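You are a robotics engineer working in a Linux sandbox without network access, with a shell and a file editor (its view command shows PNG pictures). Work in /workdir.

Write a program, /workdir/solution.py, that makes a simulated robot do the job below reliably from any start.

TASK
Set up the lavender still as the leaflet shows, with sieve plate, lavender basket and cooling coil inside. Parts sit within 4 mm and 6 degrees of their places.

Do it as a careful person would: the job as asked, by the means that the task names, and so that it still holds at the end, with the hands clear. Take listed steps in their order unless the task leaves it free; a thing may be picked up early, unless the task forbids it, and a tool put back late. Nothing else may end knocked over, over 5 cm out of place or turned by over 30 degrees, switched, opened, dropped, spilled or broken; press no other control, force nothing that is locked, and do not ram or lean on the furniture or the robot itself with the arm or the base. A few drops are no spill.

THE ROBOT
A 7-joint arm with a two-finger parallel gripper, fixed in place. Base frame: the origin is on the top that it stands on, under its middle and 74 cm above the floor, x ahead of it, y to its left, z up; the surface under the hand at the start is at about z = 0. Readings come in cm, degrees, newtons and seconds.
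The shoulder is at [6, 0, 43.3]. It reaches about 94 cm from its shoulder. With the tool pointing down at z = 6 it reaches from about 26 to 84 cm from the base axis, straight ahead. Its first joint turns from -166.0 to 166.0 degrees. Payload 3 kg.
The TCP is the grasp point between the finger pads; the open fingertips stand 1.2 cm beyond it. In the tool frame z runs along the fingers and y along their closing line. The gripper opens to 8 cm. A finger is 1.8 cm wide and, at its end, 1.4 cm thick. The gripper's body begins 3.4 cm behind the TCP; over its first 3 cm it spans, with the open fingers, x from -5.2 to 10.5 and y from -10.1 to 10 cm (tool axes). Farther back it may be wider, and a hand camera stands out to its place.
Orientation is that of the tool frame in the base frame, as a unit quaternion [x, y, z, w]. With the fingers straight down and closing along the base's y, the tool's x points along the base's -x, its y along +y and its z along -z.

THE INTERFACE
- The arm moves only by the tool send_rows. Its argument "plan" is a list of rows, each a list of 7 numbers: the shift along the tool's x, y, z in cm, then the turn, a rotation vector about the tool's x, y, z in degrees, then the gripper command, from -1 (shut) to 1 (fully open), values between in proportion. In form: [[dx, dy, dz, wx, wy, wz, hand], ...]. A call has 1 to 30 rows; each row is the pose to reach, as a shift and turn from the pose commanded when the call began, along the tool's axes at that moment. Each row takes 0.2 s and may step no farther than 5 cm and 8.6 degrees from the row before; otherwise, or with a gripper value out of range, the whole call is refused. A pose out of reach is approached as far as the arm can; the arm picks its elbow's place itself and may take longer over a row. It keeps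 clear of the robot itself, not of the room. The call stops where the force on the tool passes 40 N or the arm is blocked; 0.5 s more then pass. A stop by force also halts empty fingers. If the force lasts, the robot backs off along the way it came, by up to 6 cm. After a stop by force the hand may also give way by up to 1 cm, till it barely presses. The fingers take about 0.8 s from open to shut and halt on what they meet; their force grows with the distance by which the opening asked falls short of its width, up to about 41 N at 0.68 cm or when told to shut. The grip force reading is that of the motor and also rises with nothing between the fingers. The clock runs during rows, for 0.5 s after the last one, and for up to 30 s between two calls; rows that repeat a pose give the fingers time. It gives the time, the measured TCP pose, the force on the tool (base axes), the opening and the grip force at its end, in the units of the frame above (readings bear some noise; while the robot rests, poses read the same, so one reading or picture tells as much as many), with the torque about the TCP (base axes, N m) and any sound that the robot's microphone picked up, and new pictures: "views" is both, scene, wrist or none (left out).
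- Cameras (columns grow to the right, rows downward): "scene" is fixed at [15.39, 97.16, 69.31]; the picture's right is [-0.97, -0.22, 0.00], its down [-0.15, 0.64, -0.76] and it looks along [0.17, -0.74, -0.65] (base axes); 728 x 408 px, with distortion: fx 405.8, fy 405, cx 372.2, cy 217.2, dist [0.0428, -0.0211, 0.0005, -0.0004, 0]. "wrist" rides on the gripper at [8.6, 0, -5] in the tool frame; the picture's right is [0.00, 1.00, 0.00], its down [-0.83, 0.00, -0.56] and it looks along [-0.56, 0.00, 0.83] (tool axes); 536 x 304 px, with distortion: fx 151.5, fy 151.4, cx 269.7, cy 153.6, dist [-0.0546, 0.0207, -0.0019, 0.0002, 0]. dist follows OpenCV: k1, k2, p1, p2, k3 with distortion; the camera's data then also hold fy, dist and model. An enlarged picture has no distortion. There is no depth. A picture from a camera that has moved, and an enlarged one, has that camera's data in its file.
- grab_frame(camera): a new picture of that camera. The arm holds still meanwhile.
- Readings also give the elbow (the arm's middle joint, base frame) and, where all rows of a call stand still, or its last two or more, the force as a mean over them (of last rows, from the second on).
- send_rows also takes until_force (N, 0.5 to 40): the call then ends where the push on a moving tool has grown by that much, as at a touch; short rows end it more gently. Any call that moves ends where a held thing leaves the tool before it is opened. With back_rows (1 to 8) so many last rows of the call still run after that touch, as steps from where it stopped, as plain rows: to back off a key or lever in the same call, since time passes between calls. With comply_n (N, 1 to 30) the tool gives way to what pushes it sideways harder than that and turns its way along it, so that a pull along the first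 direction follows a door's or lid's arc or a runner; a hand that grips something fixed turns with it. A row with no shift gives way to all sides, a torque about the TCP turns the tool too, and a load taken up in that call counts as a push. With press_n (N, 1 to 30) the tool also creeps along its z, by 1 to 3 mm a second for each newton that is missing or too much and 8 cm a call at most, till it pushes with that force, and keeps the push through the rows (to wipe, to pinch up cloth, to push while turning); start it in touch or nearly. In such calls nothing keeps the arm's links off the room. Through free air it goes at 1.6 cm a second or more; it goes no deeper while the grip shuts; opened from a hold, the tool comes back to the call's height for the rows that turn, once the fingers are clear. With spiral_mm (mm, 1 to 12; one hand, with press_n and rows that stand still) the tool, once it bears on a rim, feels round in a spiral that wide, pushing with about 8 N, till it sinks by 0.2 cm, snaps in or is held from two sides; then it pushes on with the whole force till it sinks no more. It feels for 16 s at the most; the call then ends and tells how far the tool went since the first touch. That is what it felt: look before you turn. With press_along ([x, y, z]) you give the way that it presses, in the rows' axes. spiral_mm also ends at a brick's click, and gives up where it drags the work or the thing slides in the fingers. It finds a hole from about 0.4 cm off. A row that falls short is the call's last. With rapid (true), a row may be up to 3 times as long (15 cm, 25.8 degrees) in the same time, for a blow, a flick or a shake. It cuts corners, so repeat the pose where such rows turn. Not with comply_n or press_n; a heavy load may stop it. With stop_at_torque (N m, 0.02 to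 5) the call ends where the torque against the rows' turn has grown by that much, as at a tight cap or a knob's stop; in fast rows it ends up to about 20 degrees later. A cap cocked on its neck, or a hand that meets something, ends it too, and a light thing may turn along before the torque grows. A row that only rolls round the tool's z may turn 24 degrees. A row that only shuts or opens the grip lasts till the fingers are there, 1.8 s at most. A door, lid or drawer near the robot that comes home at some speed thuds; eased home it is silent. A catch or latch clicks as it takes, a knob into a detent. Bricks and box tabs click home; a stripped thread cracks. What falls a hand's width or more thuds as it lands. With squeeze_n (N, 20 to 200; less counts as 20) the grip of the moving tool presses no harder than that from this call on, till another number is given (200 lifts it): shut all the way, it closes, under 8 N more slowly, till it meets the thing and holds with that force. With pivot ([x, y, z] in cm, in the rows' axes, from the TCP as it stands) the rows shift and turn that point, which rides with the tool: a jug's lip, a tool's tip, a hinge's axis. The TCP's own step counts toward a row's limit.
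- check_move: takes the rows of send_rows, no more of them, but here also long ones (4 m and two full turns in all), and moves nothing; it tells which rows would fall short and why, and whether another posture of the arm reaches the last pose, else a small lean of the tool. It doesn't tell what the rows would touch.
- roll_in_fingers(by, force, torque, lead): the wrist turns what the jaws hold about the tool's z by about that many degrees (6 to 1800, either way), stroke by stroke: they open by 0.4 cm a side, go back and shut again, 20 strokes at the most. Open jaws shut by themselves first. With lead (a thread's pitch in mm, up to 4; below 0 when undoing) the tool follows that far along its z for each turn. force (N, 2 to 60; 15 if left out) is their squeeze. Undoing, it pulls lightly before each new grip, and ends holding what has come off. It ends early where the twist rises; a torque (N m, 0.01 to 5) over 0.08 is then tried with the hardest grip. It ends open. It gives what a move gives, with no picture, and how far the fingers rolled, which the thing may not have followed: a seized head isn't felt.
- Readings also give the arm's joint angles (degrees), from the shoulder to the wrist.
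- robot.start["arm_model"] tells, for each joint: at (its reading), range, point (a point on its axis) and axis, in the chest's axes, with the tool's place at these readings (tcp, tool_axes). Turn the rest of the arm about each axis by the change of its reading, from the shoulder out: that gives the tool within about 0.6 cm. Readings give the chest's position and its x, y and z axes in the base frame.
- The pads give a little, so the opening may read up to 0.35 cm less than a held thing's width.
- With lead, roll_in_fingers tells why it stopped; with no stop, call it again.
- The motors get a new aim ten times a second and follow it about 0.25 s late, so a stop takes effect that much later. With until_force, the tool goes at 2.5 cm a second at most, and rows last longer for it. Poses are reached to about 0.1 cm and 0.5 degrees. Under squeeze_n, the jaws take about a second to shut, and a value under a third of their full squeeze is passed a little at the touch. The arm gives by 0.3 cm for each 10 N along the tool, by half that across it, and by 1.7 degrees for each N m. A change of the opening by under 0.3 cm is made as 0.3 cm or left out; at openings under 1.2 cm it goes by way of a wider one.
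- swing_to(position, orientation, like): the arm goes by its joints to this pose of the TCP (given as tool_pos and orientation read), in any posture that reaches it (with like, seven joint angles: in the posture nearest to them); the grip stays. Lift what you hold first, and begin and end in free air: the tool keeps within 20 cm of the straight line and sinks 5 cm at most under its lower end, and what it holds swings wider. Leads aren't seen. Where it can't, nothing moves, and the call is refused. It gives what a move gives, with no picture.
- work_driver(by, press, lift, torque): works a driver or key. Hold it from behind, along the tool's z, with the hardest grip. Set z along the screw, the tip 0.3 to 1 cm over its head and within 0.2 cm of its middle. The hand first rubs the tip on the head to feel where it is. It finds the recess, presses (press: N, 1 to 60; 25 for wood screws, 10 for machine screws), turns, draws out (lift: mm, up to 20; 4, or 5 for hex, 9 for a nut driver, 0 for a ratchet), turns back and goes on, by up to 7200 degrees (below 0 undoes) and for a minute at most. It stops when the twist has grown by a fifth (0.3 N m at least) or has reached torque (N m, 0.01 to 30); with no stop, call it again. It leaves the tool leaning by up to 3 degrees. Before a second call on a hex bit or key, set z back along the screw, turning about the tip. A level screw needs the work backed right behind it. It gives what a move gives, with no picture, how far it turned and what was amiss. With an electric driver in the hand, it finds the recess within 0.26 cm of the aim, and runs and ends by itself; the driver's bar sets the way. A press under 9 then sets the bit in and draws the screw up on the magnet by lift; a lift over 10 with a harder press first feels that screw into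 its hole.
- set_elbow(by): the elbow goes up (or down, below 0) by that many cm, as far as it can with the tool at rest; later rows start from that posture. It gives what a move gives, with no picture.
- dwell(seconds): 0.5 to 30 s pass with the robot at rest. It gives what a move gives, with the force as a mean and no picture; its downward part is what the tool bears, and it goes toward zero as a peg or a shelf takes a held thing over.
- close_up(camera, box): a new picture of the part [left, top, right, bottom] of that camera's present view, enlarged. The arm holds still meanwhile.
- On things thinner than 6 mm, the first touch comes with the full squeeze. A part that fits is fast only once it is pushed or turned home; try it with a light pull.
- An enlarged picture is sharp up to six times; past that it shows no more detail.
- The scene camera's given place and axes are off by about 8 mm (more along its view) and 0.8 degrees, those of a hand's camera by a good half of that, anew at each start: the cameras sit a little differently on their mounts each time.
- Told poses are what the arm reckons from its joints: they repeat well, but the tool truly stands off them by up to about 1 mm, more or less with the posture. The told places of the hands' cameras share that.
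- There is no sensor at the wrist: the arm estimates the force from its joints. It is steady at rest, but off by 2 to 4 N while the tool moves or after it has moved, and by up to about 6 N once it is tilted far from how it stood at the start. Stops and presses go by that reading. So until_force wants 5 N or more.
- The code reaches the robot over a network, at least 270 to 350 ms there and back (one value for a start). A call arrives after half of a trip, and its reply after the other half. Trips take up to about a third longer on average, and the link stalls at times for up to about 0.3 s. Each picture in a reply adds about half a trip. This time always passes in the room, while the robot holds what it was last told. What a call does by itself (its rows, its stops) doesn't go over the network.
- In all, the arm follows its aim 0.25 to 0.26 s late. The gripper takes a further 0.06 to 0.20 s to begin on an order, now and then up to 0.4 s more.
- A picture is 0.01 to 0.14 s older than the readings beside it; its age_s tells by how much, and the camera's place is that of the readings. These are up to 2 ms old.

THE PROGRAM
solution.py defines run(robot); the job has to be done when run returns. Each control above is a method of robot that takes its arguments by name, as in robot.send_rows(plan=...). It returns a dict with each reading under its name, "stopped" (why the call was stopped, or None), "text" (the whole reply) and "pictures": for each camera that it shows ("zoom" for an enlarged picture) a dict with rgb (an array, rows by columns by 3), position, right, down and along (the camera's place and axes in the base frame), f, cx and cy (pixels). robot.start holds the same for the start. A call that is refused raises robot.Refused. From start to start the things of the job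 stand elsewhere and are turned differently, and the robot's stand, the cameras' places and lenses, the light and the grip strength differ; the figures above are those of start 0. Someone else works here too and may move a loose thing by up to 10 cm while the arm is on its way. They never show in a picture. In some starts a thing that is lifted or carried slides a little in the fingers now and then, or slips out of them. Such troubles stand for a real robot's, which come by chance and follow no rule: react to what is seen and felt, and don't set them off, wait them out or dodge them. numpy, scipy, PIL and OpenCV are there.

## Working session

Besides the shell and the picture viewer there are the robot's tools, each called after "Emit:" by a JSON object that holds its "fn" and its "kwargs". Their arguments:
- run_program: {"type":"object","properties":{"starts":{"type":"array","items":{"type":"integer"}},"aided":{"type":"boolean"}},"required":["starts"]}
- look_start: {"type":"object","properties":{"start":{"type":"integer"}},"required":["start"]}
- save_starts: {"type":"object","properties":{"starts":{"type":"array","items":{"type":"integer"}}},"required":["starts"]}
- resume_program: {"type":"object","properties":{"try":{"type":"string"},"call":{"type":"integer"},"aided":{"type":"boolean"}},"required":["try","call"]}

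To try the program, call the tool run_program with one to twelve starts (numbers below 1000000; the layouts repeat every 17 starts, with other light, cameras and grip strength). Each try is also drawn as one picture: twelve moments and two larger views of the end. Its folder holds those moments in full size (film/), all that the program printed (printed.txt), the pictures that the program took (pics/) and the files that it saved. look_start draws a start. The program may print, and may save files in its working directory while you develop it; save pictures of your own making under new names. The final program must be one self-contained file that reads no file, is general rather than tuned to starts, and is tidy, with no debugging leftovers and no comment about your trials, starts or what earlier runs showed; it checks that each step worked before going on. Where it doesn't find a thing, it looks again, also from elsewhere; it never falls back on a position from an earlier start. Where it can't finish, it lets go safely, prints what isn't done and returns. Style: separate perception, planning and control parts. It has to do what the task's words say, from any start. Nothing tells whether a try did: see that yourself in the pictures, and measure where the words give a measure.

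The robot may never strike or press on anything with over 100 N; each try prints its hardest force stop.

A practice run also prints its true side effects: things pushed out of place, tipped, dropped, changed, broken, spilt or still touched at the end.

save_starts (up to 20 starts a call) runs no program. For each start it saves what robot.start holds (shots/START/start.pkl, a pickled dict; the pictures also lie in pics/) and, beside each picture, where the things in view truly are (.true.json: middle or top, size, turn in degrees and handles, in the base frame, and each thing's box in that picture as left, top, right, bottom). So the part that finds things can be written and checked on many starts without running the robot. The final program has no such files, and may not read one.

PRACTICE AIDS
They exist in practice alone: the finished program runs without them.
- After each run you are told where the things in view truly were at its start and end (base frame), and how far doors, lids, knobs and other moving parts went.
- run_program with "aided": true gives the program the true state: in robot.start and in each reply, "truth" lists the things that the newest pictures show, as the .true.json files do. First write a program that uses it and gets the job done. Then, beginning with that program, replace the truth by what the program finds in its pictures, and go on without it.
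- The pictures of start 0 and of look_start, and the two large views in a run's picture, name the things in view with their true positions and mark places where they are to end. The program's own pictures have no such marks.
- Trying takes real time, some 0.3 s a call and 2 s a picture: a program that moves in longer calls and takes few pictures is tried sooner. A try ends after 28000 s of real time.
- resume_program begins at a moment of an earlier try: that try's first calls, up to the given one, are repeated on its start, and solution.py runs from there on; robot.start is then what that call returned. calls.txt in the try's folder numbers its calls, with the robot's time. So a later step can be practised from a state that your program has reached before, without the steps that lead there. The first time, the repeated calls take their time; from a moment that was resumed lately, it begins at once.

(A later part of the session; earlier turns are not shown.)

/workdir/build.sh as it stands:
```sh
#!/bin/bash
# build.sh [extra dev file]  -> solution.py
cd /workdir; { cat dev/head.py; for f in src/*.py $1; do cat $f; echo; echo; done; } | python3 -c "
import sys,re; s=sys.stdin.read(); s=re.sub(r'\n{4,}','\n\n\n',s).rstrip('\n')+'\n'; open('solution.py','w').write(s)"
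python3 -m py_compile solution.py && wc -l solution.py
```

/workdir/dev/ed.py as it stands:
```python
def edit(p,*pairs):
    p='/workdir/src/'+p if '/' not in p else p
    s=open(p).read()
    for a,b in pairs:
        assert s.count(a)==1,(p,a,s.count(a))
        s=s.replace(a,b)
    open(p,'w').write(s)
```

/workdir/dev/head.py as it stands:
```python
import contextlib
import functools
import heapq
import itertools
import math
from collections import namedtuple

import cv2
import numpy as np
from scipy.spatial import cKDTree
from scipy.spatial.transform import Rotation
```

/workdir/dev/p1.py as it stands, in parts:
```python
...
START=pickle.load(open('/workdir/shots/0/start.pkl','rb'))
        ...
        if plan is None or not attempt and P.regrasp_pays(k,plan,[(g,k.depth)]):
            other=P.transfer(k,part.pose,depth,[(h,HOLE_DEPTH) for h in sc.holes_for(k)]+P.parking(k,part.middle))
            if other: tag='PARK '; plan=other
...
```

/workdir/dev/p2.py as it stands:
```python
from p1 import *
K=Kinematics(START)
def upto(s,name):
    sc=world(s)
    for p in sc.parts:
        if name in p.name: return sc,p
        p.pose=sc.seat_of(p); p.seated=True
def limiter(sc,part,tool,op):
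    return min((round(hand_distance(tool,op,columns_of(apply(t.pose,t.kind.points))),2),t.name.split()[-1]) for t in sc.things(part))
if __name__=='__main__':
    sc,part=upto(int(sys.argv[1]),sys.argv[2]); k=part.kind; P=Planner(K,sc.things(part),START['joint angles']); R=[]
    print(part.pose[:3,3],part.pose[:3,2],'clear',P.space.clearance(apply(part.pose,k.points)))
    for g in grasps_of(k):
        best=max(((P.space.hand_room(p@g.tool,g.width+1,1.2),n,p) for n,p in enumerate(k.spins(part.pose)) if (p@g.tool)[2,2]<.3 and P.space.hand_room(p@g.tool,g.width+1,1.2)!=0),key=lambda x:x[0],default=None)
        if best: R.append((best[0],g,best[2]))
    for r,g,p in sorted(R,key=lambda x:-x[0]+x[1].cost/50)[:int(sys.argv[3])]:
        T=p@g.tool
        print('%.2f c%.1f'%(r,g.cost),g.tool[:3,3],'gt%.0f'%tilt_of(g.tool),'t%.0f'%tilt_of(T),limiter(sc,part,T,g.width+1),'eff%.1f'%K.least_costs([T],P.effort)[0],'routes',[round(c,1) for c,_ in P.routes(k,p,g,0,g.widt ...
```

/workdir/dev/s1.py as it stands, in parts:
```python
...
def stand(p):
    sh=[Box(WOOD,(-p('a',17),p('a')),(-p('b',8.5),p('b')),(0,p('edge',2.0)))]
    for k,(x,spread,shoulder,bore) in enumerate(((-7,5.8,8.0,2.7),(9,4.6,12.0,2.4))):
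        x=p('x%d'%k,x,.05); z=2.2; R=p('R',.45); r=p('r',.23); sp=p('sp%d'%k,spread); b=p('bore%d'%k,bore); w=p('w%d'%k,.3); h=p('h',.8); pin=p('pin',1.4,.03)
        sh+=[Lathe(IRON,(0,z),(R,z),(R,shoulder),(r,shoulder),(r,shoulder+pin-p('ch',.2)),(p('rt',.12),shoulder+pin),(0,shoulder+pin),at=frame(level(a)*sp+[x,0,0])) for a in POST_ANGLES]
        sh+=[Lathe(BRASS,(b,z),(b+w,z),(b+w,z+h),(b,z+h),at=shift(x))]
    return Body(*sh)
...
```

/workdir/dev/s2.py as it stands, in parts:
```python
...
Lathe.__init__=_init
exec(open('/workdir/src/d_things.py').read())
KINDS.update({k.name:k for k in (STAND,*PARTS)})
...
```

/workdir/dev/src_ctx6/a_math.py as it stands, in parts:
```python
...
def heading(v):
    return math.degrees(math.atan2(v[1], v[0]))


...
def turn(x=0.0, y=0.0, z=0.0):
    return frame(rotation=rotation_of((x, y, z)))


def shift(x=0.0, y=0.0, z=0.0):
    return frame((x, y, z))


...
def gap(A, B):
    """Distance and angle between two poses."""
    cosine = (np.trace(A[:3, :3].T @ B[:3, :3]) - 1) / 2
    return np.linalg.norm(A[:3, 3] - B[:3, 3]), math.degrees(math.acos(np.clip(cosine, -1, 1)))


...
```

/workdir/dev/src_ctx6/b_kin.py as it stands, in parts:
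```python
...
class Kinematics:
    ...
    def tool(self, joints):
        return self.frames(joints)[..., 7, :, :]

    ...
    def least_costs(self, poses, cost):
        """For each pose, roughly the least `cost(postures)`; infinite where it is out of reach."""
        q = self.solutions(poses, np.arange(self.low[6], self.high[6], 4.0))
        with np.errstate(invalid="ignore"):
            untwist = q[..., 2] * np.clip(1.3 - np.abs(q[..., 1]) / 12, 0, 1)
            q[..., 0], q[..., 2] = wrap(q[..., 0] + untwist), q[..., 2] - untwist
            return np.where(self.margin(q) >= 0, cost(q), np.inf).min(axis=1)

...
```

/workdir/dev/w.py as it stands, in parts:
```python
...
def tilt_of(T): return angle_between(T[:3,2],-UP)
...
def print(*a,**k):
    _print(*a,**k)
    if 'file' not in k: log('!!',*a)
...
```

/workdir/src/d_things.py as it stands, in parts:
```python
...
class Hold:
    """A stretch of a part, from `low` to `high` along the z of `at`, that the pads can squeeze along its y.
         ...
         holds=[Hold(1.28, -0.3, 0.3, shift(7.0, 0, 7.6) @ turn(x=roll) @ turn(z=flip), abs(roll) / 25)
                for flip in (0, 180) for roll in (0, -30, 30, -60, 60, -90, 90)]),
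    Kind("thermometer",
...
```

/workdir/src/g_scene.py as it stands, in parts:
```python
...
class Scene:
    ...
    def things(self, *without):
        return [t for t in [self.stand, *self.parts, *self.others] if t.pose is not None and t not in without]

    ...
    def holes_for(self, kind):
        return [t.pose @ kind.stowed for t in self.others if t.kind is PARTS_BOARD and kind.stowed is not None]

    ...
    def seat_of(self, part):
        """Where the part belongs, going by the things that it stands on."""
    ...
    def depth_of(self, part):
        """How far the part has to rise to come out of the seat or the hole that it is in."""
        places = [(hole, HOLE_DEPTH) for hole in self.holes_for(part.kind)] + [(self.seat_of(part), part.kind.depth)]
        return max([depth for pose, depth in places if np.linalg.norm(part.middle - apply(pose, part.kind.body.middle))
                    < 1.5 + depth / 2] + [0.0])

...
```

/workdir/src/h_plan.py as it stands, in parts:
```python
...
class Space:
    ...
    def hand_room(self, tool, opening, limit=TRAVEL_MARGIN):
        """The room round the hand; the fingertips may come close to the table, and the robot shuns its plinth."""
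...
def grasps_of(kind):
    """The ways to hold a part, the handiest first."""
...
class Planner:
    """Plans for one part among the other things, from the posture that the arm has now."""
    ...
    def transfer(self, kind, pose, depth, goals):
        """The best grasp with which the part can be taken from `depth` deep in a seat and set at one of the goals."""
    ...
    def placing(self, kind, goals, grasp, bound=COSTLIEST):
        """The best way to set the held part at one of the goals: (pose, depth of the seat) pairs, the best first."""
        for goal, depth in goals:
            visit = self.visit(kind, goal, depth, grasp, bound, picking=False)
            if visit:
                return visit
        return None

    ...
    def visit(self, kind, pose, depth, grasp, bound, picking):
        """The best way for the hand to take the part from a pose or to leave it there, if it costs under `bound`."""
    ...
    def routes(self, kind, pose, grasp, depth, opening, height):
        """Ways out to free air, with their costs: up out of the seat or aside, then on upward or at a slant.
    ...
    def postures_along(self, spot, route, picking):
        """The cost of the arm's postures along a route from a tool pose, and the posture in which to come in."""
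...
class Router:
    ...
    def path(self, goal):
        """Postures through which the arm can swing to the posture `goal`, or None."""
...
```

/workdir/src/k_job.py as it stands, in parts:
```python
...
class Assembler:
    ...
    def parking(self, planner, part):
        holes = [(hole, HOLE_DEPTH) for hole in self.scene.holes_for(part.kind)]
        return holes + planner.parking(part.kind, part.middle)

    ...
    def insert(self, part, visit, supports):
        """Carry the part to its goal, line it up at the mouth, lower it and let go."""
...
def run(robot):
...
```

```bash
cd /workdir/dev && cat > p3.py <<'E'
from p2 import *
sc,part=upto(int(sys.argv[1]),sys.argv[2]); k=part.kind; P=Planner(K,sc.things(part),START['joint angles']); g0=sc.seat_of(part)
print('seat',g0[:3,3],heading(g0[:3,0]),'stand',sc.stand.pose[:3,3],heading(sc.stand.pose[:3,0]))
for g in grasps_of(k)[:int(sys.argv[3])]:
    t0=time.time()
    T=g0@g.tool
    v=P.placing(k,[(g0,k.depth)],g,100); u=P.visit(k,part.pose,sc.depth_of(part),g,100,True)
    e=[K.least_costs([shift(z=r)@T],P.effort)[0] for r in (0,k.depth+2)]
    print('c%.1f'%g.cost,g.tool[:3,3],'t%.0f'%tilt_of(g.tool),'yaw%.0f'%heading(T[:3,0]),'place',v and round(v.cost,1),'pick',u and round(u.cost,1),'eff',np.round(e,1),'room%.2f'%P.space.hand_room(T,g.width+.7,1.2),limiter(sc,part,T,g.width+.7),v and v.joints.round(),'%.1fs'%(time.time()-t0))
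E
OMP_NUM_THREADS=1 timeout 500 python3 p3.py 11 swan 400 > /tmp/o.txt; head -3 /tmp/o.txt; wc -l /tmp/o.txt; grep -v "place None" /tmp/o.txt | head -40
```

```text
seat [28.7  15.29 23.19] -91.20925077576554 stand [28.53  8.33  0.06] -91.19868099780659
c0.3 [7.  0.  7.3] t0 yaw89 place None pick None eff [inf 8.3] room1.20 (3.0, 'ring') None 0.0s
c0.3 [7.  0.  7.3] t0 yaw-91 place None pick None eff [inf 8.1] room1.20 (3.0, 'ring') None 0.0s
401 /tmp/o.txt
seat [28.7  15.29 23.19] -91.20925077576554 stand [28.53  8.33  0.06] -91.19868099780659
c0.8 [7.   0.   7.34] t15 yaw89 place 7.2 pick None eff [7.1 5.1] room1.20 (3.0, 'cooler') [  87.  -80.  -55.  167.  -57.  103. -192.] 0.0s
c1.0 [7.   0.   7.39] t22 yaw89 place 5.5 pick None eff [5.3 3.9] room1.20 (3.0, 'coil') [  90.  -72.  -53.  165.  -55.  102. -191.] 0.0s
c1.2 [7.   0.   7.47] t30 yaw89 place 4.4 pick None eff [4.1 3.3] room1.20 (2.95, 'dome') [  90.  -59.  -50.  164.  -51.  100. -192.] 0.0s
c1.2 [7.   0.   7.22] t30 yaw89 place 4.4 pick None eff [4.2 3.4] room1.20 (2.87, 'dome') [  89.  -59.  -50.  164.  -51.   99. -192.] 0.0s
c1.4 [7.   0.   7.59] t15 yaw89 place 7.0 pick None eff [6.9 4.9] room1.20 (3.0, 'cooler') [  88.  -81.  -55.  167.  -57.  103. -192.] 0.0s
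c1.6 [7.   0.   7.52] t40 yaw89 place 3.4 pick None eff [3.1 2.9] room1.20 (1.98, 'dome') [  90.  -46.  -47.  161.  -47.  100. -193.] 0.0s
c1.6 [7.   0.   7.27] t40 yaw89 place 3.4 pick None eff [3.1 2.9] room1.20 (1.93, 'dome') [  90.  -46.  -47.  161.  -47.   99. -193.] 0.0s
c1.6 [7.   0.   7.64] t22 yaw89 place 5.4 pick None eff [5.2 3.8] room1.20 (3.0, 'coil') [  90.  -72.  -53.  165.  -54.  103. -191.] 0.0s
c1.9 [7.   0.   7.72] t30 yaw89 place 4.3 pick None eff [4.  3.3] room1.20 (3.0, 'coil') [  90.  -60.  -50.  163.  -50.  100. -192.] 0.0s
c2.2 [7.   0.   7.77] t40 yaw89 place 3.4 pick None eff [3.1 2.9] room1.20 (2.03, 'dome') [  91.  -47.  -47.  161.  -47.  100. -192.] 0.0s
c2.8 [7.   0.   7.84] t15 yaw89 place 6.9 pick None eff [6.8 4.8] room1.20 (3.0, 'cooler') [  88.  -81.  -54.  167.  -56.  103. -192.] 0.0s
c3.0 [7.   0.   7.89] t22 yaw89 place 5.3 pick None eff [5.1 3.8] room1.20 (3.0, 'coil') [  90.  -72.  -53.  165.  -54.  103. -191.] 0.0s
c3.2 [7.   0.   7.97] t30 yaw89 place 4.2 pick None eff [4.  3.2] room1.20 (3.0, 'coil') [  90.  -60.  -49.  163.  -50.  101. -192.] 0.0s
c3.4 [7.   0.09 7.75] t48 yaw66 place 1.9 pick None eff [1.8 1.3] room1.20 (3.0, 'basket') [ -5. -32.  -4. 166.  35.  82.  78.] 0.0s
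c3.4 [7.   0.09 7.75] t48 yaw-114 place 1.9 pick None eff [1.9 1.4] room1.20 (3.0, 'basket') [  -5.  -32.   -4.  166.   35.   82. -102.] 0.0s
c3.5 [7.   0.1  7.77] t30 yaw89 place 0.7 pick None eff [0.6 0.7] room1.20 (3.0, 'ring') [  8. -30.   6. 159.  10.  81.  99.] 0.0s
c3.5 [7.   0.1  7.77] t30 yaw-91 place 0.5 pick None eff [0.5 0.5] room1.20 (3.0, 'ring') [ 17. -30.  -3. 159.   6.  80. -77.] 0.0s
c3.5 [7.   0.   8.02] t40 yaw89 place 3.4 pick None eff [3.1 2.9] room1.20 (2.2, 'dome') [  91.  -47.  -47.  161.  -47.  101. -192.] 0.0s
c3.7 [7.   0.11 7.78] t31 yaw85 place 0.7 pick None eff [0.7 0.7] room1.20 (3.0, 'boiler') [ 13. -32.  -3. 161.  12.  79.  98.] 0.0s
c3.7 [7.   0.11 7.78] t31 yaw93 place 0.9 pick None eff [0.9 0.9] room1.20 (3.0, 'ring') [  3. -29.  15. 157.   7.  82. 101.] 0.0s
c3.7 [7.   0.11 7.78] t31 yaw-87 place 0.5 pick None eff [0.5 0.5] room1.20 (3.0, 'ring') [ 21. -28.  -3. 158.   1.  82. -72.] 0.0s
c4.0 [7.   0.12 7.81] t33 yaw96 place 1.2 pick None eff [1.2 1.1] room1.20 (3.0, 'cooler') [ -1. -29.  23. 156.   5.  84. 101.] 0.0s
c4.0 [7.   0.12 7.81] t33 yaw-84 place 0.5 pick None eff [0.4 0.5] room1.20 (3.0, 'cooler') [ 24. -27.  -1. 156.  -3.  83. -69.] 0.0s
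c4.2 [7.   0.14 7.85] t37 yaw100 place 1.7 pick None eff [1.6 1.4] room1.20 (3.0, 'coil') [ -4. -28.  30. 155.   2.  85. 103.] 0.0s
c4.4 [7.   0.19 7.92] t41 yaw73 place 1.4 pick None eff [1.3 0.9] room1.20 (3.0, 'basket') [  1. -33.  -4. 164.  28.  80.  85.] 0.0s
c4.4 [7.   0.19 7.92] t41 yaw105 place 2.4 pick None eff [2.3 1.8] room1.20 (2.95, 'dome') [ -8. -27.  38. 154.  -1.  86. 104.] 0.0s
c4.4 [7.   0.19 7.92] t41 yaw-107 place 1.3 pick None eff [1.4 0.9] room1.20 (3.0, 'basket') [  1. -33.  -4. 164.  28.  80. -95.] 0.0s
c4.8 [7.   0.21 7.97] t48 yaw66 place 1.7 pick None eff [1.7 1.3] room1.20 (3.0, 'basket') [ -5. -32.  -4. 165.  35.  82.  79.] 0.0s
c4.8 [7.   0.21 7.97] t48 yaw112 place 3.3 pick None eff [3.2 2.5] room1.20 (1.98, 'dome') [-17. -29.  52. 153.  -3.  88. 104.] 0.0s
c4.8 [7.   0.21 7.97] t48 yaw-114 place 1.8 pick None eff [1.8 1.3] room1.20 (3.0, 'basket') [  -5.  -32.   -4.  165.   35.   82. -101.] 0.0s
c4.9 [7.   0.   8.09] t15 yaw89 place 6.7 pick None eff [6.6 4.7] room1.20 (3.0, 'cooler') [  88.  -81.  -54.  166.  -56.  104. -192.] 0.0s
c5.1 [7.   0.   8.14] t22 yaw89 place 5.2 pick None eff [5.  3.7] room1.20 (3.0, 'coil') [  90.  -72.  -52.  165.  -54.  103. -191.] 0.0s
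c5.1 [7.   0.   8.14] t22 yaw-91 place 4.3 pick None eff [4.4 2.9] room1.20 (3.0, 'coil') [ 66. -53. -33. 168. -40.  83. -27.] 0.0s
```

```bash
cd /workdir/dev && grep -v "pick None" /tmp/o.txt | head -20; cat > /tmp/q.py <<'E'
import sys; sys.path.insert(0,'/workdir/dev')
from p2 import *
sc,part=upto(11,'swan'); k=part.kind; P=Planner(K,sc.things(part),START['joint angles']); g0=sc.seat_of(part)
print(part.pose[:3,3],heading(part.pose[:3,0]))
for t in sc.things(part):
    if not t.seated: print(t.name,t.middle)
for g in grasps_of(k)[:120]:
    v=P.placing(k,[(g0,k.depth)],g,100)
    if not v: continue
    T=part.pose@g.tool
    e=[K.least_costs([shift(z=r)@T],P.effort)[0] for r in (0,4)]
    rs=list(P.routes(k,part.pose,g,2,g.width+1,13.5))
    print('c%.1f'%g.cost,'t%.0f'%tilt_of(g.tool),T[:3,2].round(2),np.round(e,1),'room%.2f'%P.space.hand_room(T,g.width+1,1.2),limiter(sc,part,T,g.width+1),len(rs),[round(P.postures_along(T,r,True)[0],1) for c,r in rs])
E
OMP_NUM_THREADS=1 python3 /tmp/q.py
```

```text
seat [28.7  15.29 23.19] -91.20925077576554 stand [28.53  8.33  0.06] -91.19868099780659
c1.5 [7.   0.15 7.34] t30 yaw89 place None pick 3.4 eff [8.2 9.3] room0.57 (3.0, 'ring') None 0.0s
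c1.5 [7.   0.15 7.34] t30 yaw-91 place None pick 4.9 eff [8.6 9.9] room0.57 (3.0, 'ring') None 0.0s
c1.7 [7.   0.14 7.35] t31 yaw93 place None pick 2.4 eff [9.7 9.5] room0.00 (3.0, 'boiler') None 0.0s
c1.7 [7.   0.14 7.35] t31 yaw85 place None pick 6.6 eff [ 7.9 10.3] room1.20 (3.0, 'stand') None 0.0s
c1.7 [7.   0.14 7.35] t31 yaw-95 place None pick 6.7 eff [ 8.5 10.9] room1.20 (3.0, 'stand') None 0.0s
c1.7 [7.   0.14 7.35] t31 yaw-87 place None pick 4.3 eff [9.8 9.6] room0.00 (3.0, 'boiler') None 0.0s
c2.0 [7.   0.13 7.37] t33 yaw96 place None pick 1.9 eff [11.8 10.1] room-0.32 (3.0, 'basket') None 0.0s
c2.0 [7.   0.13 7.37] t33 yaw81 place None pick 6.9 eff [ 9.4 16. ] room1.20 (3.0, 'cooler') None 0.0s
c2.0 [7.   0.13 7.37] t33 yaw-99 place None pick 6.5 eff [10.  20.4] room1.20 (3.0, 'cooler') None 0.0s
c2.0 [7.   0.13 7.37] t33 yaw-84 place None pick 2.7 eff [12.3 10. ] room-0.32 (3.0, 'basket') None 0.0s
c2.1 [7.   0.03 7.56] t30 yaw89 place None pick 3.1 eff [8.4 9.6] room0.48 (3.0, 'ring') None 0.0s
c2.1 [7.   0.03 7.56] t30 yaw-91 place None pick 4.6 eff [ 8.8 10.2] room0.48 (3.0, 'ring') None 0.0s
c2.2 [7.   0.11 7.42] t37 yaw100 place None pick 1.7 eff [13.2 10.7] room-0.15 (3.0, 'basket') None 0.0s
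c2.2 [7.   0.11 7.42] t37 yaw77 place None pick 7.7 eff [13.7  inf] room1.20 (3.0, 'coil') None 0.0s
c2.2 [7.   0.11 7.42] t37 yaw-80 place None pick 3.2 eff [14.2 10.7] room-0.15 (3.0, 'basket') None 0.1s
c2.4 [7.   0.02 7.57] t31 yaw93 place None pick 2.3 eff [9.8 9.7] room0.00 (3.0, 'boiler') None 0.0s
c2.4 [7.   0.02 7.57] t31 yaw85 place None pick 5.7 eff [ 8.1 10.8] room1.20 (3.0, 'stand') None 0.0s
c2.4 [7.   0.02 7.57] t31 yaw-95 place None pick 5.8 eff [ 8.7 11.6] room1.20 (3.0, 'stand') None 0.0s
c2.4 [7.   0.02 7.57] t31 yaw-87 place None pick 4.2 eff [9.9 9.9] room0.00 (3.0, 'boiler') None 0.0s
[ 48.54 -18.93   0.65] -106.90082890240282
stand [28.54  8.32  6.76]
thermometer [ 12.9  -39.19   1.4 ]
parts board [ 42.83 -25.5    2.94]
leaflet [58.62 43.89 13.28]
wall [71.47  4.32 35.02]
oil phial [66.8   8.48  4.  ]
oil phial [67.79  3.03  4.  ]
oil phial [64.86 -3.51  4.  ]
lavender plant [ 63.99 -25.61   5.15]
lavender plant [ 63.07 -45.73   5.15]
c0.8 t15 [-0.07 -0.25 -0.97] [1.  1.1] room-2.20 (-2.2, 'plant') 0 []
c1.0 t22 [-0.11 -0.36 -0.93] [1.4 1.5] room-2.40 (-2.4, 'plant') 0 []
c1.2 t30 [-0.14 -0.48 -0.87] [1.8 2. ] room-2.40 (-2.4, 'plant') 0 []
c1.2 t30 [-0.14 -0.48 -0.87] [1.8 2. ] room-2.40 (-2.4, 'plant') 0 []
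c1.4 t15 [-0.07 -0.25 -0.97] [1.  1.1] room-2.40 (-2.4, 'plant') 0 []
c1.6 t40 [-0.19 -0.61 -0.77] [2.2 2.4] room-2.20 (-2.2, 'plant') 0 []
c1.6 t40 [-0.19 -0.61 -0.77] [2.2 2.4] room-2.20 (-2.2, 'plant') 0 []
c1.6 t22 [-0.11 -0.36 -0.93] [1.4 1.6] room-2.40 (-2.4, 'plant') 0 []
c1.9 t30 [-0.14 -0.48 -0.87] [1.8 2. ] room-2.40 (-2.4, 'plant') 0 []
c2.2 t40 [-0.19 -0.61 -0.77] [2.2 2.4] room-2.20 (-2.2, 'plant') 0 []
c2.8 t15 [-0.07 -0.25 -0.97] [1.  1.1] room-2.40 (-2.4, 'plant') 0 []
```

```bash
cd /workdir/dev && cat ed.py && python3 - <<'E'
from ed import edit
edit('d_things.py',('''                for flip in (0, 180) for roll in (0, -30, 30, -60, 60, -90, 90)]),''','''                for flip in (0, 180) for roll in (0, -15, 15, -30, 30, -60, 60, -90, 90)]
         + [Hold(1.8, 8.5, 10.1, turn(z=side), 3) for side in (-90, 90)]),'''))
edit('k_job.py',('''for hole in self.scene.holes_for(part.kind)]
        return holes''','''for hole in self.scene.holes_for(part.kind) if gap(hole, part.pose)[0] > 2]
        return holes'''))
edit('../dev/p1.py',("for h in sc.holes_for(k)]","for h in sc.holes_for(k) if gap(h,part.pose)[0]>2]"))
E
OMP_NUM_THREADS=1 timeout 500 python3 p3.py 11 swan 1400 > /tmp/o.txt; wc -l /tmp/o.txt; grep -v "None eff" /tmp/o.txt | grep -v "place None" | head -20; grep "c1.5 " /tmp/o.txt
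```

```text
def edit(p,*pairs):
    p='/workdir/src/'+p if '/' not in p else p
    s=open(p).read()
    for a,b in pairs:
        assert s.count(a)==1,(p,a,s.count(a))
        s=s.replace(a,b)
    open(p,'w').write(s)
1401 /tmp/o.txt
seat [28.7  15.29 23.19] -91.20925077576554 stand [28.53  8.33  0.06] -91.19868099780659
c4.1 [0.   0.   9.76] t8 yaw179 place 2.6 pick 0.5 eff [2.6 1.2] room1.20 (3.0, 'basket') [ 28. -44.   4. 166.   8.  65.  28.] 0.0s
c6.0 [ 0.    0.   10.01] t8 yaw179 place 2.5 pick 0.5 eff [2.5 1.1] room1.20 (3.0, 'basket') [ 27. -44.   4. 165.   8.  66.  28.] 0.0s
c8.7 [ 0.    0.   10.26] t8 yaw179 place 2.4 pick 0.4 eff [2.4 1.1] room1.20 (3.0, 'basket') [ 30. -44.   1. 165.   5.  66.  30.] 0.0s
c11.8 [ 0.    0.   10.49] t8 yaw179 place 2.3 pick 0.4 eff [2.3 1. ] room1.20 (3.0, 'basket') [ 30. -44.   1. 165.   5.  66.  30.] 0.0s
c1.5 [ 7.   -0.15  7.34] t30 yaw89 place None pick None eff [0.7 0.7] room1.20 (3.0, 'ring') None 0.0s
c1.5 [7.   0.15 7.34] t30 yaw89 place None pick 3.4 eff [8.2 9.3] room0.57 (3.0, 'ring') None 0.0s
c1.5 [ 7.   -0.15  7.34] t30 yaw-91 place None pick None eff [0.5 0.5] room1.20 (3.0, 'ring') None 0.0s
c1.5 [7.   0.15 7.34] t30 yaw-91 place None pick 4.9 eff [8.6 9.9] room0.57 (3.0, 'ring') None 0.0s
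c1.5 [ 7.   -0.01  7.55] t15 yaw89 place None pick None eff [4.1 2.4] room1.20 (3.0, 'ring') None 0.1s
c1.5 [7.   0.01 7.55] t15 yaw89 place None pick None eff [9.8 inf] room1.20 (3.0, 'ring') None 0.0s
c1.5 [ 7.   -0.01  7.55] t15 yaw-91 place None pick None eff [4.1 2.3] room1.20 (3.0, 'ring') None 0.1s
c1.5 [7.   0.01 7.55] t15 yaw-91 place None pick None eff [10.6  inf] room1.20 (3.0, 'ring') None 0.0s
```

```bash
cd /workdir && grep -n "8.5, 10.1\|-15, 15, -30, 30, -60" src/d_things.py; grep -n "gap(hole" src/k_job.py dev/p1.py; cat dev/cfg.py; cd dev; cat > /tmp/prof.py <<'E'
import sys; sys.path.insert(0,'/workdir/dev')
from p2 import *
import cProfile,pstats
sc,part=upto(15,'cooler'); k=part.kind; P=Planner(K,sc.things(part),START['joint angles']); g0=sc.seat_of(part)
t=time.time(); print(len(grasps_of(k)),time.time()-t)
cProfile.run('pl=P.transfer(k,part.pose,0,[(g0,k.depth)])','/tmp/pr')
print(pl.cost,pl.grasp.cost,[round(g.cost,1) for g in grasps_of(k)[:60]])
pstats.Stats('/tmp/pr').sort_stats('cumtime').print_stats(14)
E
OMP_NUM_THREADS=1 python3 /tmp/prof.py | cut -c1-220
```

```text
192:                for flip in (0, 180) for roll in (0, -15, 15, -30, 30, -60, 60, -90, 90)]
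193:         + [Hold(1.8, 8.5, 10.1, turn(z=side), 3) for side in (-90, 90)]),
src/k_job.py:99:        holes = [(hole, HOLE_DEPTH) for hole in self.scene.holes_for(part.kind) if gap(hole, part.pose)[0] > 2]

235 0.02719902992248535
1.9201149920804053 1.3333333333333333 [np.float64(0.0), np.float64(0.0), np.float64(0.0), np.float64(0.0), np.float64(0.1), np.float64(0.3), np.float64(0.3), np.float64(0.3), np.float64(0.3), np.float64(0.3), np.float64(
Fri Jan  1 18:03:30 2027    /tmp/pr

         26034690 function calls (26032266 primitive calls) in 45.957 seconds

   Ordered by: cumulative time
   List reduced from 187 to 14 due to restriction <14>

   ncalls  tottime  percall  cumtime  percall filename:lineno(function)
        1    0.000    0.000   45.957   45.957 {built-in method builtins.exec}
        1    0.000    0.000   45.957   45.957 <string>:1(<module>)
        1    0.001    0.001   45.957   45.957 <string>:144(transfer)
       86    0.035    0.000   45.955    0.534 <string>:171(visit)
       43    0.001    0.000   44.456    1.034 <string>:158(placing)
     4073    0.514    0.000   23.145    0.006 <string>:237(postures_along)
     4381    0.189    0.000   21.882    0.005 <string>:202(routes)
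    23574    0.231    0.000   15.617    0.001 <string>:71(postures)
    22397   14.799    0.001   15.381    0.001 <string>:74(load_room)
    23746    4.947    0.000   14.834    0.001 <string>:37(solutions)
     7714    0.117    0.000   13.334    0.002 <string>:84(best)
   860309    6.192    0.000    6.192    0.000 {method 'reduce' of 'numpy.ufunc' objects}
     3804    0.005    0.000    5.166    0.001 <string>:94(nearest)
```

```bash
cd /workdir && ./build.sh dev/w.py && rm -f runs/01[5-9]_*/views.pkl runs/020_*/views.pkl; df -h /workdir | tail -1
```

```text
2462 solution.py
/dev/vda        252G  3.3G   78G   5% /
```

Emit:
{"fn": "run_program", "kwargs": {"starts": [12,2,6,11], "aided": true}}

```text
start 12: the program ran to its end; ended at 895 s after 559 calls; force stops 1, the hardest at 68 N; side effects: none; picture: runs/024_start12/film.png
truly, at the start (base frame, cm): still stand middle [27.6, 25.3, 6.7], turned -91.0 degrees; spirit burner middle [12.7, 40.3, 2.3], turned 157.0 degrees; large ring middle [19.0, 53.2, 0.5], turned -106.0 degrees; boiler middle [41.0, 53.2, 3.9], turned -46.0 degrees; sieve plate middle [43.4, 41.1, 1.2], turned 173.0 degrees; short column middle [41.3, 65.6, 3.8], turned 93.0 degrees; lavender basket middle [14.0, 68.8, 3.6], turned -129.0 degrees; onion dome middle [30.6, 69.8, 3.5], turned 155.0 degrees; funnel middle [43.9, 18.7, 1.8], turned 5.0 degrees; small ring middle [23.9, 0.2, 0.5], turned -73.0 degrees; tall cooler middle [40.0, -23.9, 5.0], turned 49.0 degrees; cooling coil middle [49.4, -0.3, 2.3], turned 4.0 degrees; swan neck middle [42.0, -7.0, 5.7], turned -90.0 degrees; thermometer middle [54.8, 22.3, 1.4], turned 128.0 degrees; oil phial middle [66.5, 23.0, 4.0], turned -84.0 degrees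; leaflet middle [61.0, 51.8, 13.3], turned -93.0 degrees
truly, at the end (base frame, cm): still stand middle [27.6, 25.3, 6.7], turned -91.0 degrees; large ring middle [27.4, 31.8, 8.5], turned 149.0 degrees; boiler middle [27.8, 32.4, 12.0], turned -47.0 degrees; short column middle [27.8, 32.4, 18.6], turned 92.0 degrees; onion dome middle [27.7, 32.3, 24.8], turned 144.0 degrees; blue flask middle [27.4, 16.3, 4.8], turned 3.0 degrees; small ring middle [28.1, 16.3, 12.5], turned -91.0 degrees; tall cooler middle [27.4, 16.3, 17.1], turned 158.0 degrees; cooling coil middle [27.4, 16.3, 17.5], turned -125.0 degrees; swan neck middle [27.5, 24.3, 28.2], turned -91.0 degrees; thermometer middle [27.7, 32.3, 33.1], turned -94.0 degrees
large ring: it is not under the hand
cooling coil: it had to be pushed to where the hand has room
The still is set up.

start 2: the program ran to its end; ended at 1131 s after 698 calls; force stops 1, the hardest at 40 N; side effects: none; picture: runs/024_start2/film.png
truly, at the start (base frame, cm): still stand middle [26.4, 23.7, 6.7], turned -92.0 degrees; spirit burner middle [2.9, 28.0, 2.3], turned 158.0 degrees; large ring middle [30.8, 52.9, 0.5], turned 106.0 degrees; boiler middle [50.2, 20.5, 3.9], turned -116.0 degrees; sieve plate middle [17.7, 63.4, 1.2], turned -79.0 degrees; short column middle [35.5, 65.7, 3.8], turned -37.0 degrees; lavender basket middle [43.2, 40.6, 3.6], turned 58.0 degrees; onion dome middle [6.1, 63.5, 3.5], turned -104.0 degrees; funnel middle [29.8, -18.2, 1.4], turned 114.0 degrees; small ring middle [19.9, -2.7, 0.5], turned -90.0 degrees; tall cooler middle [33.0, -28.8, 5.0], turned 170.0 degrees; cooling coil middle [44.7, 5.8, 2.3], turned -47.0 degrees; swan neck middle [42.0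, -12.0, 5.7], turned -90.0 degrees; parts board middle [38.5, -12.0, 2.9], turned -90.0 degrees; lavender plant middle [63.7, -15.5, 15.9], turned -90.0 degrees; oil phial middle [64.5, 6.0, 4.0], turned -70.0 degrees
truly, at the end (base frame, cm): still stand middle [26.4, 23.7, 6.7], turned -92.0 degrees; spirit burner middle [26.7, 30.8, 4.5], turned 66.0 degrees; large ring middle [26.3, 30.1, 8.5], turned 148.0 degrees; boiler middle [26.6, 30.8, 12.0], turned -88.0 degrees; short column middle [26.7, 30.8, 18.6], turned -50.0 degrees; onion dome middle [26.7, 30.8, 24.8], turned -133.0 degrees; blue flask middle [26.0, 14.6, 4.8], turned 35.0 degrees; funnel middle [26.0, 14.6, 7.8], turned 41.0 degrees; small ring middle [26.7, 14.7, 12.5], turned -92.0 degrees; tall cooler middle [26.1, 14.6, 18.0], turned -105.0 degrees; cooling coil middle [48.0, 13.9, 2.2], turned 178.0 degrees; swan neck middle [42.0, -12.0, 5.7], turned -90.0 degrees; thermometer middle [15.2, -22.1, 1.4], turned -63.0 degrees; oil phial middle [66.5, 18.0, 4.0], turned -84.0 degrees; oil phial middle [67.5, 12.5, 4.0], turned -104.0 degrees; oil phial middle [64.5, 6.0, 4.0], turned -70.0 degrees
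small ring: it has moved in the fingers, or its seat has
tall cooler: it has left the fingers
cooling coil: the hand's way is blocked
cooling coil: the hand's way is blocked
cooling coil: the hand's way is blocked
cooling coil: the hand's way is blocked
cooling coil: the hand's way is blocked
cooling coil: the hand's way is blocked
cooling coil: the hand's way is blocked
cooling coil: the hand's way is blocked
cooling coil: the hand's way is blocked
cooling coil: the hand's way is blocked
cooling coil: the hand's way is blocked
cooling coil: the hand's way is blocked
cooling coil: a swing was refused: it found no way there; nothing moved
Stopped: the cooling coil could not be seated.
Not in place: cooling coil, swan neck, thermometer.

start 6: the program ran to its end; ended at 1178 s after 664 calls; force stops 0; side effects: none; picture: runs/024_start6/film.png
truly, at the start (base frame, cm): still stand middle [26.3, 7.7, 6.7], turned -88.0 degrees; spirit burner middle [3.7, 31.7, 2.3], turned -6.0 degrees; large ring middle [22.2, 34.4, 0.5], turned 4.0 degrees; boiler middle [40.6, 33.7, 3.9], turned 167.0 degrees; sieve plate middle [34.2, 44.2, 1.2], turned 6.0 degrees; short column middle [34.6, 60.7, 3.8], turned 77.0 degrees; lavender basket middle [21.1, 47.9, 3.6], turned 75.0 degrees; onion dome middle [20.5, 61.4, 3.5], turned -135.0 degrees; blue flask middle [15.5, -14.5, 2.6], turned -69.0 degrees; funnel middle [49.7, -10.2, 1.8], turned 27.0 degrees; small ring middle [25.7, -21.4, 0.5], turned -86.0 degrees; tall cooler middle [14.4, -27.9, 5.0], turned -65.0 degrees; cooling coil middle [47.5, 12.4, 2.3], turned -46.0 degrees; swan neck middle [42.1, -26.7, 5.7], turned -89.0 degrees; thermometer middle [48.7, -29.8, 1.4], turned 155.0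 degrees; oil phial middle [64.5, -4.0, 4.0], turned -70.0 degrees
truly, at the end (base frame, cm): still stand middle [26.3, 7.7, 6.7], turned -88.0 degrees; large ring middle [25.7, 15.3, 8.5], turned 32.0 degrees; boiler middle [26.1, 14.7, 12.0], turned 110.0 degrees; short column middle [26.1, 14.7, 18.6], turned -28.0 degrees; onion dome middle [26.1, 14.8, 24.8], turned -66.0 degrees; blue flask middle [26.7, -1.2, 4.8], turned 72.0 degrees; small ring middle [26.3, -1.9, 12.5], turned 152.0 degrees; tall cooler middle [26.7, -1.3, 17.1], turned -28.0 degrees; cooling coil middle [26.7, -1.3, 17.5], turned -119.0 degrees; swan neck middle [26.4, 6.7, 28.2], turned -88.0 degrees; thermometer middle [26.1, 14.7, 33.1], turned -87.0 degrees
short column: it has left the fingers
onion dome: it has left the fingers
small ring: it has left the fingers
cooling coil: it is not clearly seen in its seat
The still is set up.

start 11: the program ran to its end; ended at 747 s after 457 calls; force stops 1, the hardest at 40 N; side effects: none; picture: runs/024_start11/film.png
truly, at the start (base frame, cm): still stand middle [28.4, 8.1, 6.7], turned -92.0 degrees; spirit burner middle [4.7, 27.6, 2.3], turned 138.0 degrees; large ring middle [28.2, 36.2, 0.5], turned -80.0 degrees; boiler middle [38.8, 54.9, 3.9], turned -134.0 degrees; sieve plate middle [11.6, 40.2, 1.2], turned -142.0 degrees; short column middle [25.6, 56.0, 3.8], turned -75.0 degrees; lavender basket middle [12.0, 58.2, 3.6], turned -35.0 degrees; onion dome middle [44.7, 25.9, 3.5], turned 87.0 degrees; blue flask middle [22.5, -31.2, 2.6], turned -115.0 degrees; funnel middle [42.0, -5.3, 1.8], turned 109.0 degrees; small ring middle [24.3, -18.0, 0.5], turned -91.0 degrees; tall cooler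 middle [10.6, -28.7, 5.0], turned 121.0 degrees; cooling coil middle [53.2, -1.3, 2.3], turned -166.0 degrees; swan neck middle [45.7, -26.8, 5.7], turned -108.0 degrees; leaflet middle [60.8, 43.4, 13.3], turned -88.0 degrees; oil phial middle [66.5, 8.0, 4.0], turned -84.0 degrees
truly, at the end (base frame, cm): still stand middle [28.4, 8.1, 6.7], turned -92.0 degrees; spirit burner middle [28.6, 15.1, 4.5], turned 46.0 degrees; large ring middle [29.4, 15.2, 8.5], turned -92.0 degrees; boiler middle [28.7, 15.3, 12.0], turned 36.0 degrees; short column middle [28.7, 15.3, 18.6], turned -107.0 degrees; onion dome middle [28.8, 15.3, 24.8], turned 75.0 degrees; blue flask middle [28.3, -0.8, 4.8], turned 75.0 degrees; funnel middle [28.3, -0.8, 7.8], turned -123.0 degrees; small ring middle [28.9, -0.9, 12.5], turned -92.0 degrees; tall cooler middle [28.2, -0.8, 17.1], turned -171.0 degrees; cooling coil middle [28.2, -0.8, 17.5], turned -81.0 degrees; swan neck middle [45.9, -26.8, 5.7], turned -106.0 degrees; thermometer middle [12.5, -39.1, 1.4], turned -48.0 degrees; parts board middle [42.5, -25.8, 2.9], turned -106.0 degrees; lavender plant middle [63.7, -25.5, 15.9], turned -90.0 degrees; lavender plant middle [63.1, -44.8, 15.9], turned -90.0 degrees
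swan neck: there is no place to put it
swan neck: there is no place to put it
swan neck: there is no place to put it
swan neck: there is no place to put it
swan neck: there is no place to put it
swan neck: there is no place to put it
swan neck: there is no place to put it
swan neck: there is no place to put it
swan neck: there is no place to put it
swan neck: there is no place to put it
swan neck: there is no place to put it
swan neck: there is no place to put it
swan neck: there is no place to put it
swan neck: there is no place to put it
swan neck: there is no place to put it
swan neck: there is no place to put it
swan neck: there is no place to put it
swan neck: there is no place to put it
swan neck: there is no place to put it
Stopped: the swan neck could not be seated.
Not in place: swan neck, thermometer.
```

```bash
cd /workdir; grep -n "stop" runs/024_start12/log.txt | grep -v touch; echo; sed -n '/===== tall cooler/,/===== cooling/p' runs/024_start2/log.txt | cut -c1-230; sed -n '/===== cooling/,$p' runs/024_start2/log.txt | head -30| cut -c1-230
```

```text
131: 264  339s   stop send_rows stopped in row 1: the force on the tool passed its limit at  [0.1, -1.2, 4.3] [24.34, -23.38, 4.72]

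 394  591s ===== tall cooler
 394  620s  plan tall cooler c1.5(0.4 0.2) grasp [0.   0.   9.32] w 5.8 tilts 30 30 open 7.8 7.0 depth 0.0 0.9 29s
 399  634s     refit tall cooler s0.59 err[ 0.01 -0.06  0.  ] tilt 0.0/0
 402  635s     refit tall cooler s0.52 err[ 0.01 -0.07  0.  ] tilt 0.0/0
 407  640s   held [37, 47, 48, 50] shift [0.   0.07 0.06] [0. 0. 0.] err[-0.01 -0.1   0.02] tilt 0.1/1 toseat [  7.02 -43.49  -9.58] 0.1 w5.79 F [-1.4  2.  -3.2]
 407  640s  insert tall cooler c0.6 [25.98 14.6  12.1 ] tilt 30 [ 37. -13.  -1. 163.  -1.  61.  -1.]
 408  641s   stop swing_to the held thing left the tool; the commanded pose is now the  [-0.7, 2.2, -0.6] [33.26, -29.18, 18.67]
 409  642s !! tall cooler: it has left the fingers
 409  642s  FIND tall cooler
 417  655s   EXAMINE tall cooler True 3 views best 59 [ 29.25 -38.75   2.88] err[-0.25 -0.95 -0.02] tilt 90.2/90 6s
 417  656s  plan tall cooler c4.1(1.9 0.9) grasp [0.   0.   9.37] w 5.8 tilts 50 40 open 7.8 7.0 depth 0.0 0.9 1s
 422  661s     refit tall cooler s0.47 err[-0.29 -0.97 -0.12] tilt 90.3/90
 425  664s     refit tall cooler s0.56 err[-0.29 -0.96 -0.07] tilt 90.0/90
 431  671s   held [45, 64, 63, 64] shift [-0.08  0.04 -0.02] [ 0.  0. -0.] err[-0.34 -0.97 -0.04] tilt 89.9/90 toseat [  1.3  -58.06   0.25] 89.9 w5.80 F [ 0.5 -0.2 -5.1]
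 431  671s  insert tall cooler c1.5 [25.98 14.6  12.1 ] tilt 40 [  31.   -9.   -6.  159.   17.   67. -166.]
 435  677s     support small ring 54 err[-1.06  0.45  0.  ] tilt 0.0/0 yaw0.4
 435  677s   held [21, 65, 68, 66, 54] shift [ 0.17 -0.14  0.09] [ 0.  0. -0.] err[-0.09 -0.15 -0.85] tilt 0.2/180 toseat [-0.06 -0.12  3.55] 0.2 w5.80 F [-0.5  0.6 -2.8]
 439  680s     support small ring 50 err[-1.04  0.44  0.  ] tilt 0.0/0 yaw0.4
 439  680s   held [61, 66, 67, 68, 50] shift [ 0.17 -0.14  0.09] [ 0.  0. -0.] err[-0.07 -0.12 -0.8 ] tilt 0.2/180 toseat [0.07 0.02 1.6 ] 0.2 w5.80 F [ 1.2  2.3 -3. ]
 440  683s   stop send_rows stopped in row 9: touch; t [0.5, 0.7, -2.4] [26.03, 14.65, 21.4]
 441  684s   held [57, 62, 65, 61] shift [ 0.17 -0.14  0.09] [ 0.  0. -0.] err[-0.14 -0.07 -0.79] tilt 0.3/180 toseat [-0.01  0.01  0.11] 0.3 w5.80 F [ 0.5  0.7 -2.4]
 445  688s   sits [51, 48, 10] err[-0.06 -0.2  -0.9 ] tilt 0.0/180 rel [ 0.06 -0.05  0.  ]
 445  688s ===== cooling coil
 445  688s ===== cooling coil
 445  695s  plan cooling coil c8.0(4.0 1.0) grasp [ 0.   0.  12.9] w 2.15 tilts 23 26 open 3.15 3.3499999999999996 depth 0.0 0.0 7s
 451  702s     refit cooling coil s0.61 err[-0.04 -0.2  -0.04] tilt 86.0/86
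 454  704s     refit cooling coil s0.56 err[-0.02 -0.26 -0.02] tilt 85.9/86
 461  713s   held [30, 49, 46, 47] shift [ 0.03  0.06 -0.03] [-0.  0.  0.] err[-0.07 -0.21 -0.  ] tilt 85.6/86 toseat [23.82 -4.17  4.66] 85.6 w2.11 F [-0.9 -1.6 -2.5]
 461  713s  PARK cooling coil c0.4 [48.06 20.76  1.73] tilt 26 [ 21.  21.  -5. 138. -28.  42. -51.]
 463  716s   held [24, 48, 49, 48] shift [ 0.01 -0.04 -0.09] [-0.  0.  0.] err[ 0.01 -0.2  -0.06] tilt 85.9/87  w2.11 F [-2.4 -1.7 -2.7]
 469  723s   held [42, 47, 48, 47] shift [-0.04 -0.04 -0.04] [-0.  0.  0.] err[-0.02 -0.16  0.08] tilt 86.1/87  w2.10 F [ 0.3  0.8 -2.4]
 470  725s   stop send_rows stopped in row 5: touch; t [-0.1, -0.4, -0.6] [48.13, 7.99, 2.67]
 471  726s   held [47, 49, 48, 49] shift [-0.04 -0.04 -0.04] [-0.  0.  0.] err[-0.03 -0.18 -0.05] tilt 86.0/87 toseat [22.02  6.3  -8.74] 86.0 w2.10 F [-0.1 -0.4 -0.6]
 474  730s  plan cooling coil c6.2(1.0 3.2) grasp [ 0.    0.   13.28] w 2.15 tilts 28 60 open 4.15 3.3499999999999996 depth 0.0 11.6 1s
 479  734s     refit cooling coil s0.49 err[ 0.03 -0.14  0.01] tilt 84.4/85
 482  737s     refit cooling coil s0.46 err[ 0.01 -0.09 -0.01] tilt 84.8/85
 489  745s   held [33, 42, 40, 41] shift [ 0.02  0.04 -0.07] [-0.  0.  0.] err[ 0.03 -0.05  0.06] tilt 84.5/84 toseat [22.65  6.52  4.49] 84.5 w2.16 F [-0.7  3.  -2.3]
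 489  745s  insert cooling coil c3.5 [26.04 14.5  10.5 ] tilt 60 [  16.  -17.   -5.  151.   28.  100. -156.]
 494  754s     support tall cooler 0 err[-0.06 -0.2  -0.9 ] tilt 0.0/180
 494  754s   held [37, 46, 44, 45, 0] shift [ 0.05 -0.11 -0.05] [-0. -0.  0.] err[-0.06 -0.11  0.05] tilt 0.1/0 toseat [-0.12 -0.1  14.05] 0.1 w2.16 F [ 0.1  1.7 -0.7]
 499  757s     support tall cooler 0 err[-0.06 -0.2  -0.9 ] tilt 0.0/180
 499  757s   held [43, 44, 43, 43, 0] shift [ 0.05 -0.11 -0.05] [-0. -0.  0.] err[-0.03 -0.18  0.07] tilt 0.4/0 toseat [ 0.11  0.02 12.26] 0.4 w2.16 F [ 1.6  3.  -1.5]
 501  760s   stop send_rows stopped in row 6: touch; t [-0.8, 3.8, 0.9] [26.09, 14.61, 34.36]
 501  760s !! cooling coil: the hand's way is blocked
 503  764s   held [43, 46, 47, 48] shift [ 0.05 -0.11 -0.05] [-0. -0.  0.] err[-0.05 -0.16  0.08] tilt 0.1/0 toseat [-0.01  0.04 14.08] 0.1 w2.16 F [ 1.1  0.7 -3.3]
 503  764s  insert cooling coil c2.5 [26.04 14.5  10.5 ] tilt 60 [  30.   -8.   -2.  141.    9.  107. -172.]
 505  766s     support tall cooler 0 err[-0.06 -0.2  -0.9 ] tilt 0.0/180
 505  766s   held [25, 37, 38, 40, 0] shift [ 0.05 -0.07 -0.14] [-0. -0.  0.] err[-0.04 -0.11  0.06] tilt 0.3/0 toseat [-0.1  -0.16 14.05] 0.3 w2.16 F [ 0.8 -0.4 -2.2]
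 510  772s     support tall cooler 0 err[-0.06 -0.2  -0.9 ] tilt 0.0/180
 510  772s   held [37, 41, 41, 43, 0] shift [ 0.06 -0.13 -0.13] [-0. -0.  0.] err[-0.09 -0.15  0.04] tilt 0.2/0 toseat [ 0.01 -0.05 12.24] 0.2 w2.16 F [ 1.6  1.5 -1.4]
 512  780s   stop send_rows stopped in row 6: touch; t [2.9, 0.7, -0.2] [26.16, 14.64, 34.37]
 512  780s !! cooling coil: the hand's way is blocked
 514  785s   held [39, 40, 42, 42] shift [ 0.06 -0.13 -0.13] [-0. -0.  0.] err[-0.03 -0.17  0.07] tilt 0.2/0 toseat [ 0.06 -0.1  14.07] 0.2 w2.16 F [ 1.7  0.3 -3.8]
```

```bash
cd /workdir && sed -n '/===== swan/,$p' runs/024_start11/log.txt | head -14 | cut -c1-230;  tail -8 runs/024_start11/log.txt | cut -c1-230; grep -n "stop" runs/024_start11/log.txt | grep -v touch
```

```text
 400  663s ===== swan neck
 400  669s  plan swan neck c31.1(3.1 23.9) grasp [ 7.   -0.11  8.01] w 1.28 tilts 42 42 open 3.2800000000000002 2.48 depth 2.0 1.4 6s
 406  676s     refit swan neck s0.50 err[ 0.29  0.24 -0.05] tilt 0.0/0 yaw0.2
 409  678s     refit swan neck s0.55 err[ 0.15 -0.12 -0.05] tilt 0.0/0 yaw0.2
 417  686s   held [0, 0, 0, 0, 14] shift [-0.81  0.14 -0.71] [ -0. -87.   0.] err[-1.71 -2.73  3.68] tilt 83.6/1 yaw-80.8 toseat [ 14.75 -49.3   -9.46] 92.0 w1.32 F [ 0.   1.1 -1.3]
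 417  686s !! swan neck: there is no place to put it
 419  689s   held [13, 13, 13, 11, 8] shift [-0.81  0.14 -0.71] [ -0. -87.   0.] err[-1.71 -2.73  3.68] tilt 83.6/1 yaw-80.8 toseat [ 14.75 -49.3   -9.46] 92.0 w1.32 F [ 0.   1.1 -1.3]
 419  689s !! swan neck: there is no place to put it
 421  691s   held [13, 13, 13, 13, 8] shift [-0.81  0.14 -0.71] [ -0. -87.   0.] err[-1.71 -2.73  3.68] tilt 83.6/1 yaw-80.8 toseat [ 14.75 -49.3   -9.46] 92.0 w1.32 F [ 0.   1.1 -1.3]
 421  691s !! swan neck: there is no place to put it
 423  694s   held [14, 14, 14, 13, 8] shift [-0.81  0.14 -0.71] [ -0. -87.   0.] err[-1.71 -2.73  3.68] tilt 83.6/1 yaw-80.8 toseat [ 14.75 -49.3   -9.46] 92.0 w1.32 F [ 0.   1.1 -1.3]
 423  694s !! swan neck: there is no place to put it
 425  696s   held [14, 16, 16, 12, 7] shift [-0.81  0.14 -0.71] [ -0. -87.   0.] err[-1.71 -2.73  3.68] tilt 83.6/1 yaw-80.8 toseat [ 14.75 -49.3   -9.46] 92.0 w1.32 F [ 0.   1.1 -1.3]
 425  696s !! swan neck: there is no place to put it
 449  725s !! swan neck: there is no place to put it
 451  728s   held [13, 13, 14, 14, 7] shift [-0.81  0.14 -0.71] [ -0. -87.   0.] err[-1.71 -2.73  3.68] tilt 83.6/1 yaw-80.8 toseat [ 14.75 -49.3   -9.46] 92.0 w1.32 F [ 0.   1.1 -1.3]
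 451  728s !! swan neck: there is no place to put it
 453  730s   held [12, 12, 13, 12, 7] shift [-0.81  0.14 -0.71] [ -0. -87.   0.] err[-1.71 -2.73  3.68] tilt 83.6/1 yaw-80.8 toseat [ 14.75 -49.3   -9.46] 92.0 w1.32 F [ 0.   1.1 -1.3]
 453  730s !! swan neck: there is no place to put it
 454  734s   stop send_rows stopped in row 28: touch;  [-1.4, 1.2, 3.8] [46.19, -25.94, 8.51]
 457  738s !! Stopped: the swan neck could not be seated.
 457  738s !! Not in place: swan neck, thermometer.
35:  69  126s   stop send_rows stopped in row 8: the force on the tool passed its limit at  [-0.8, -0.2, -0.6] [28.49, 15.2, 4.25]
```

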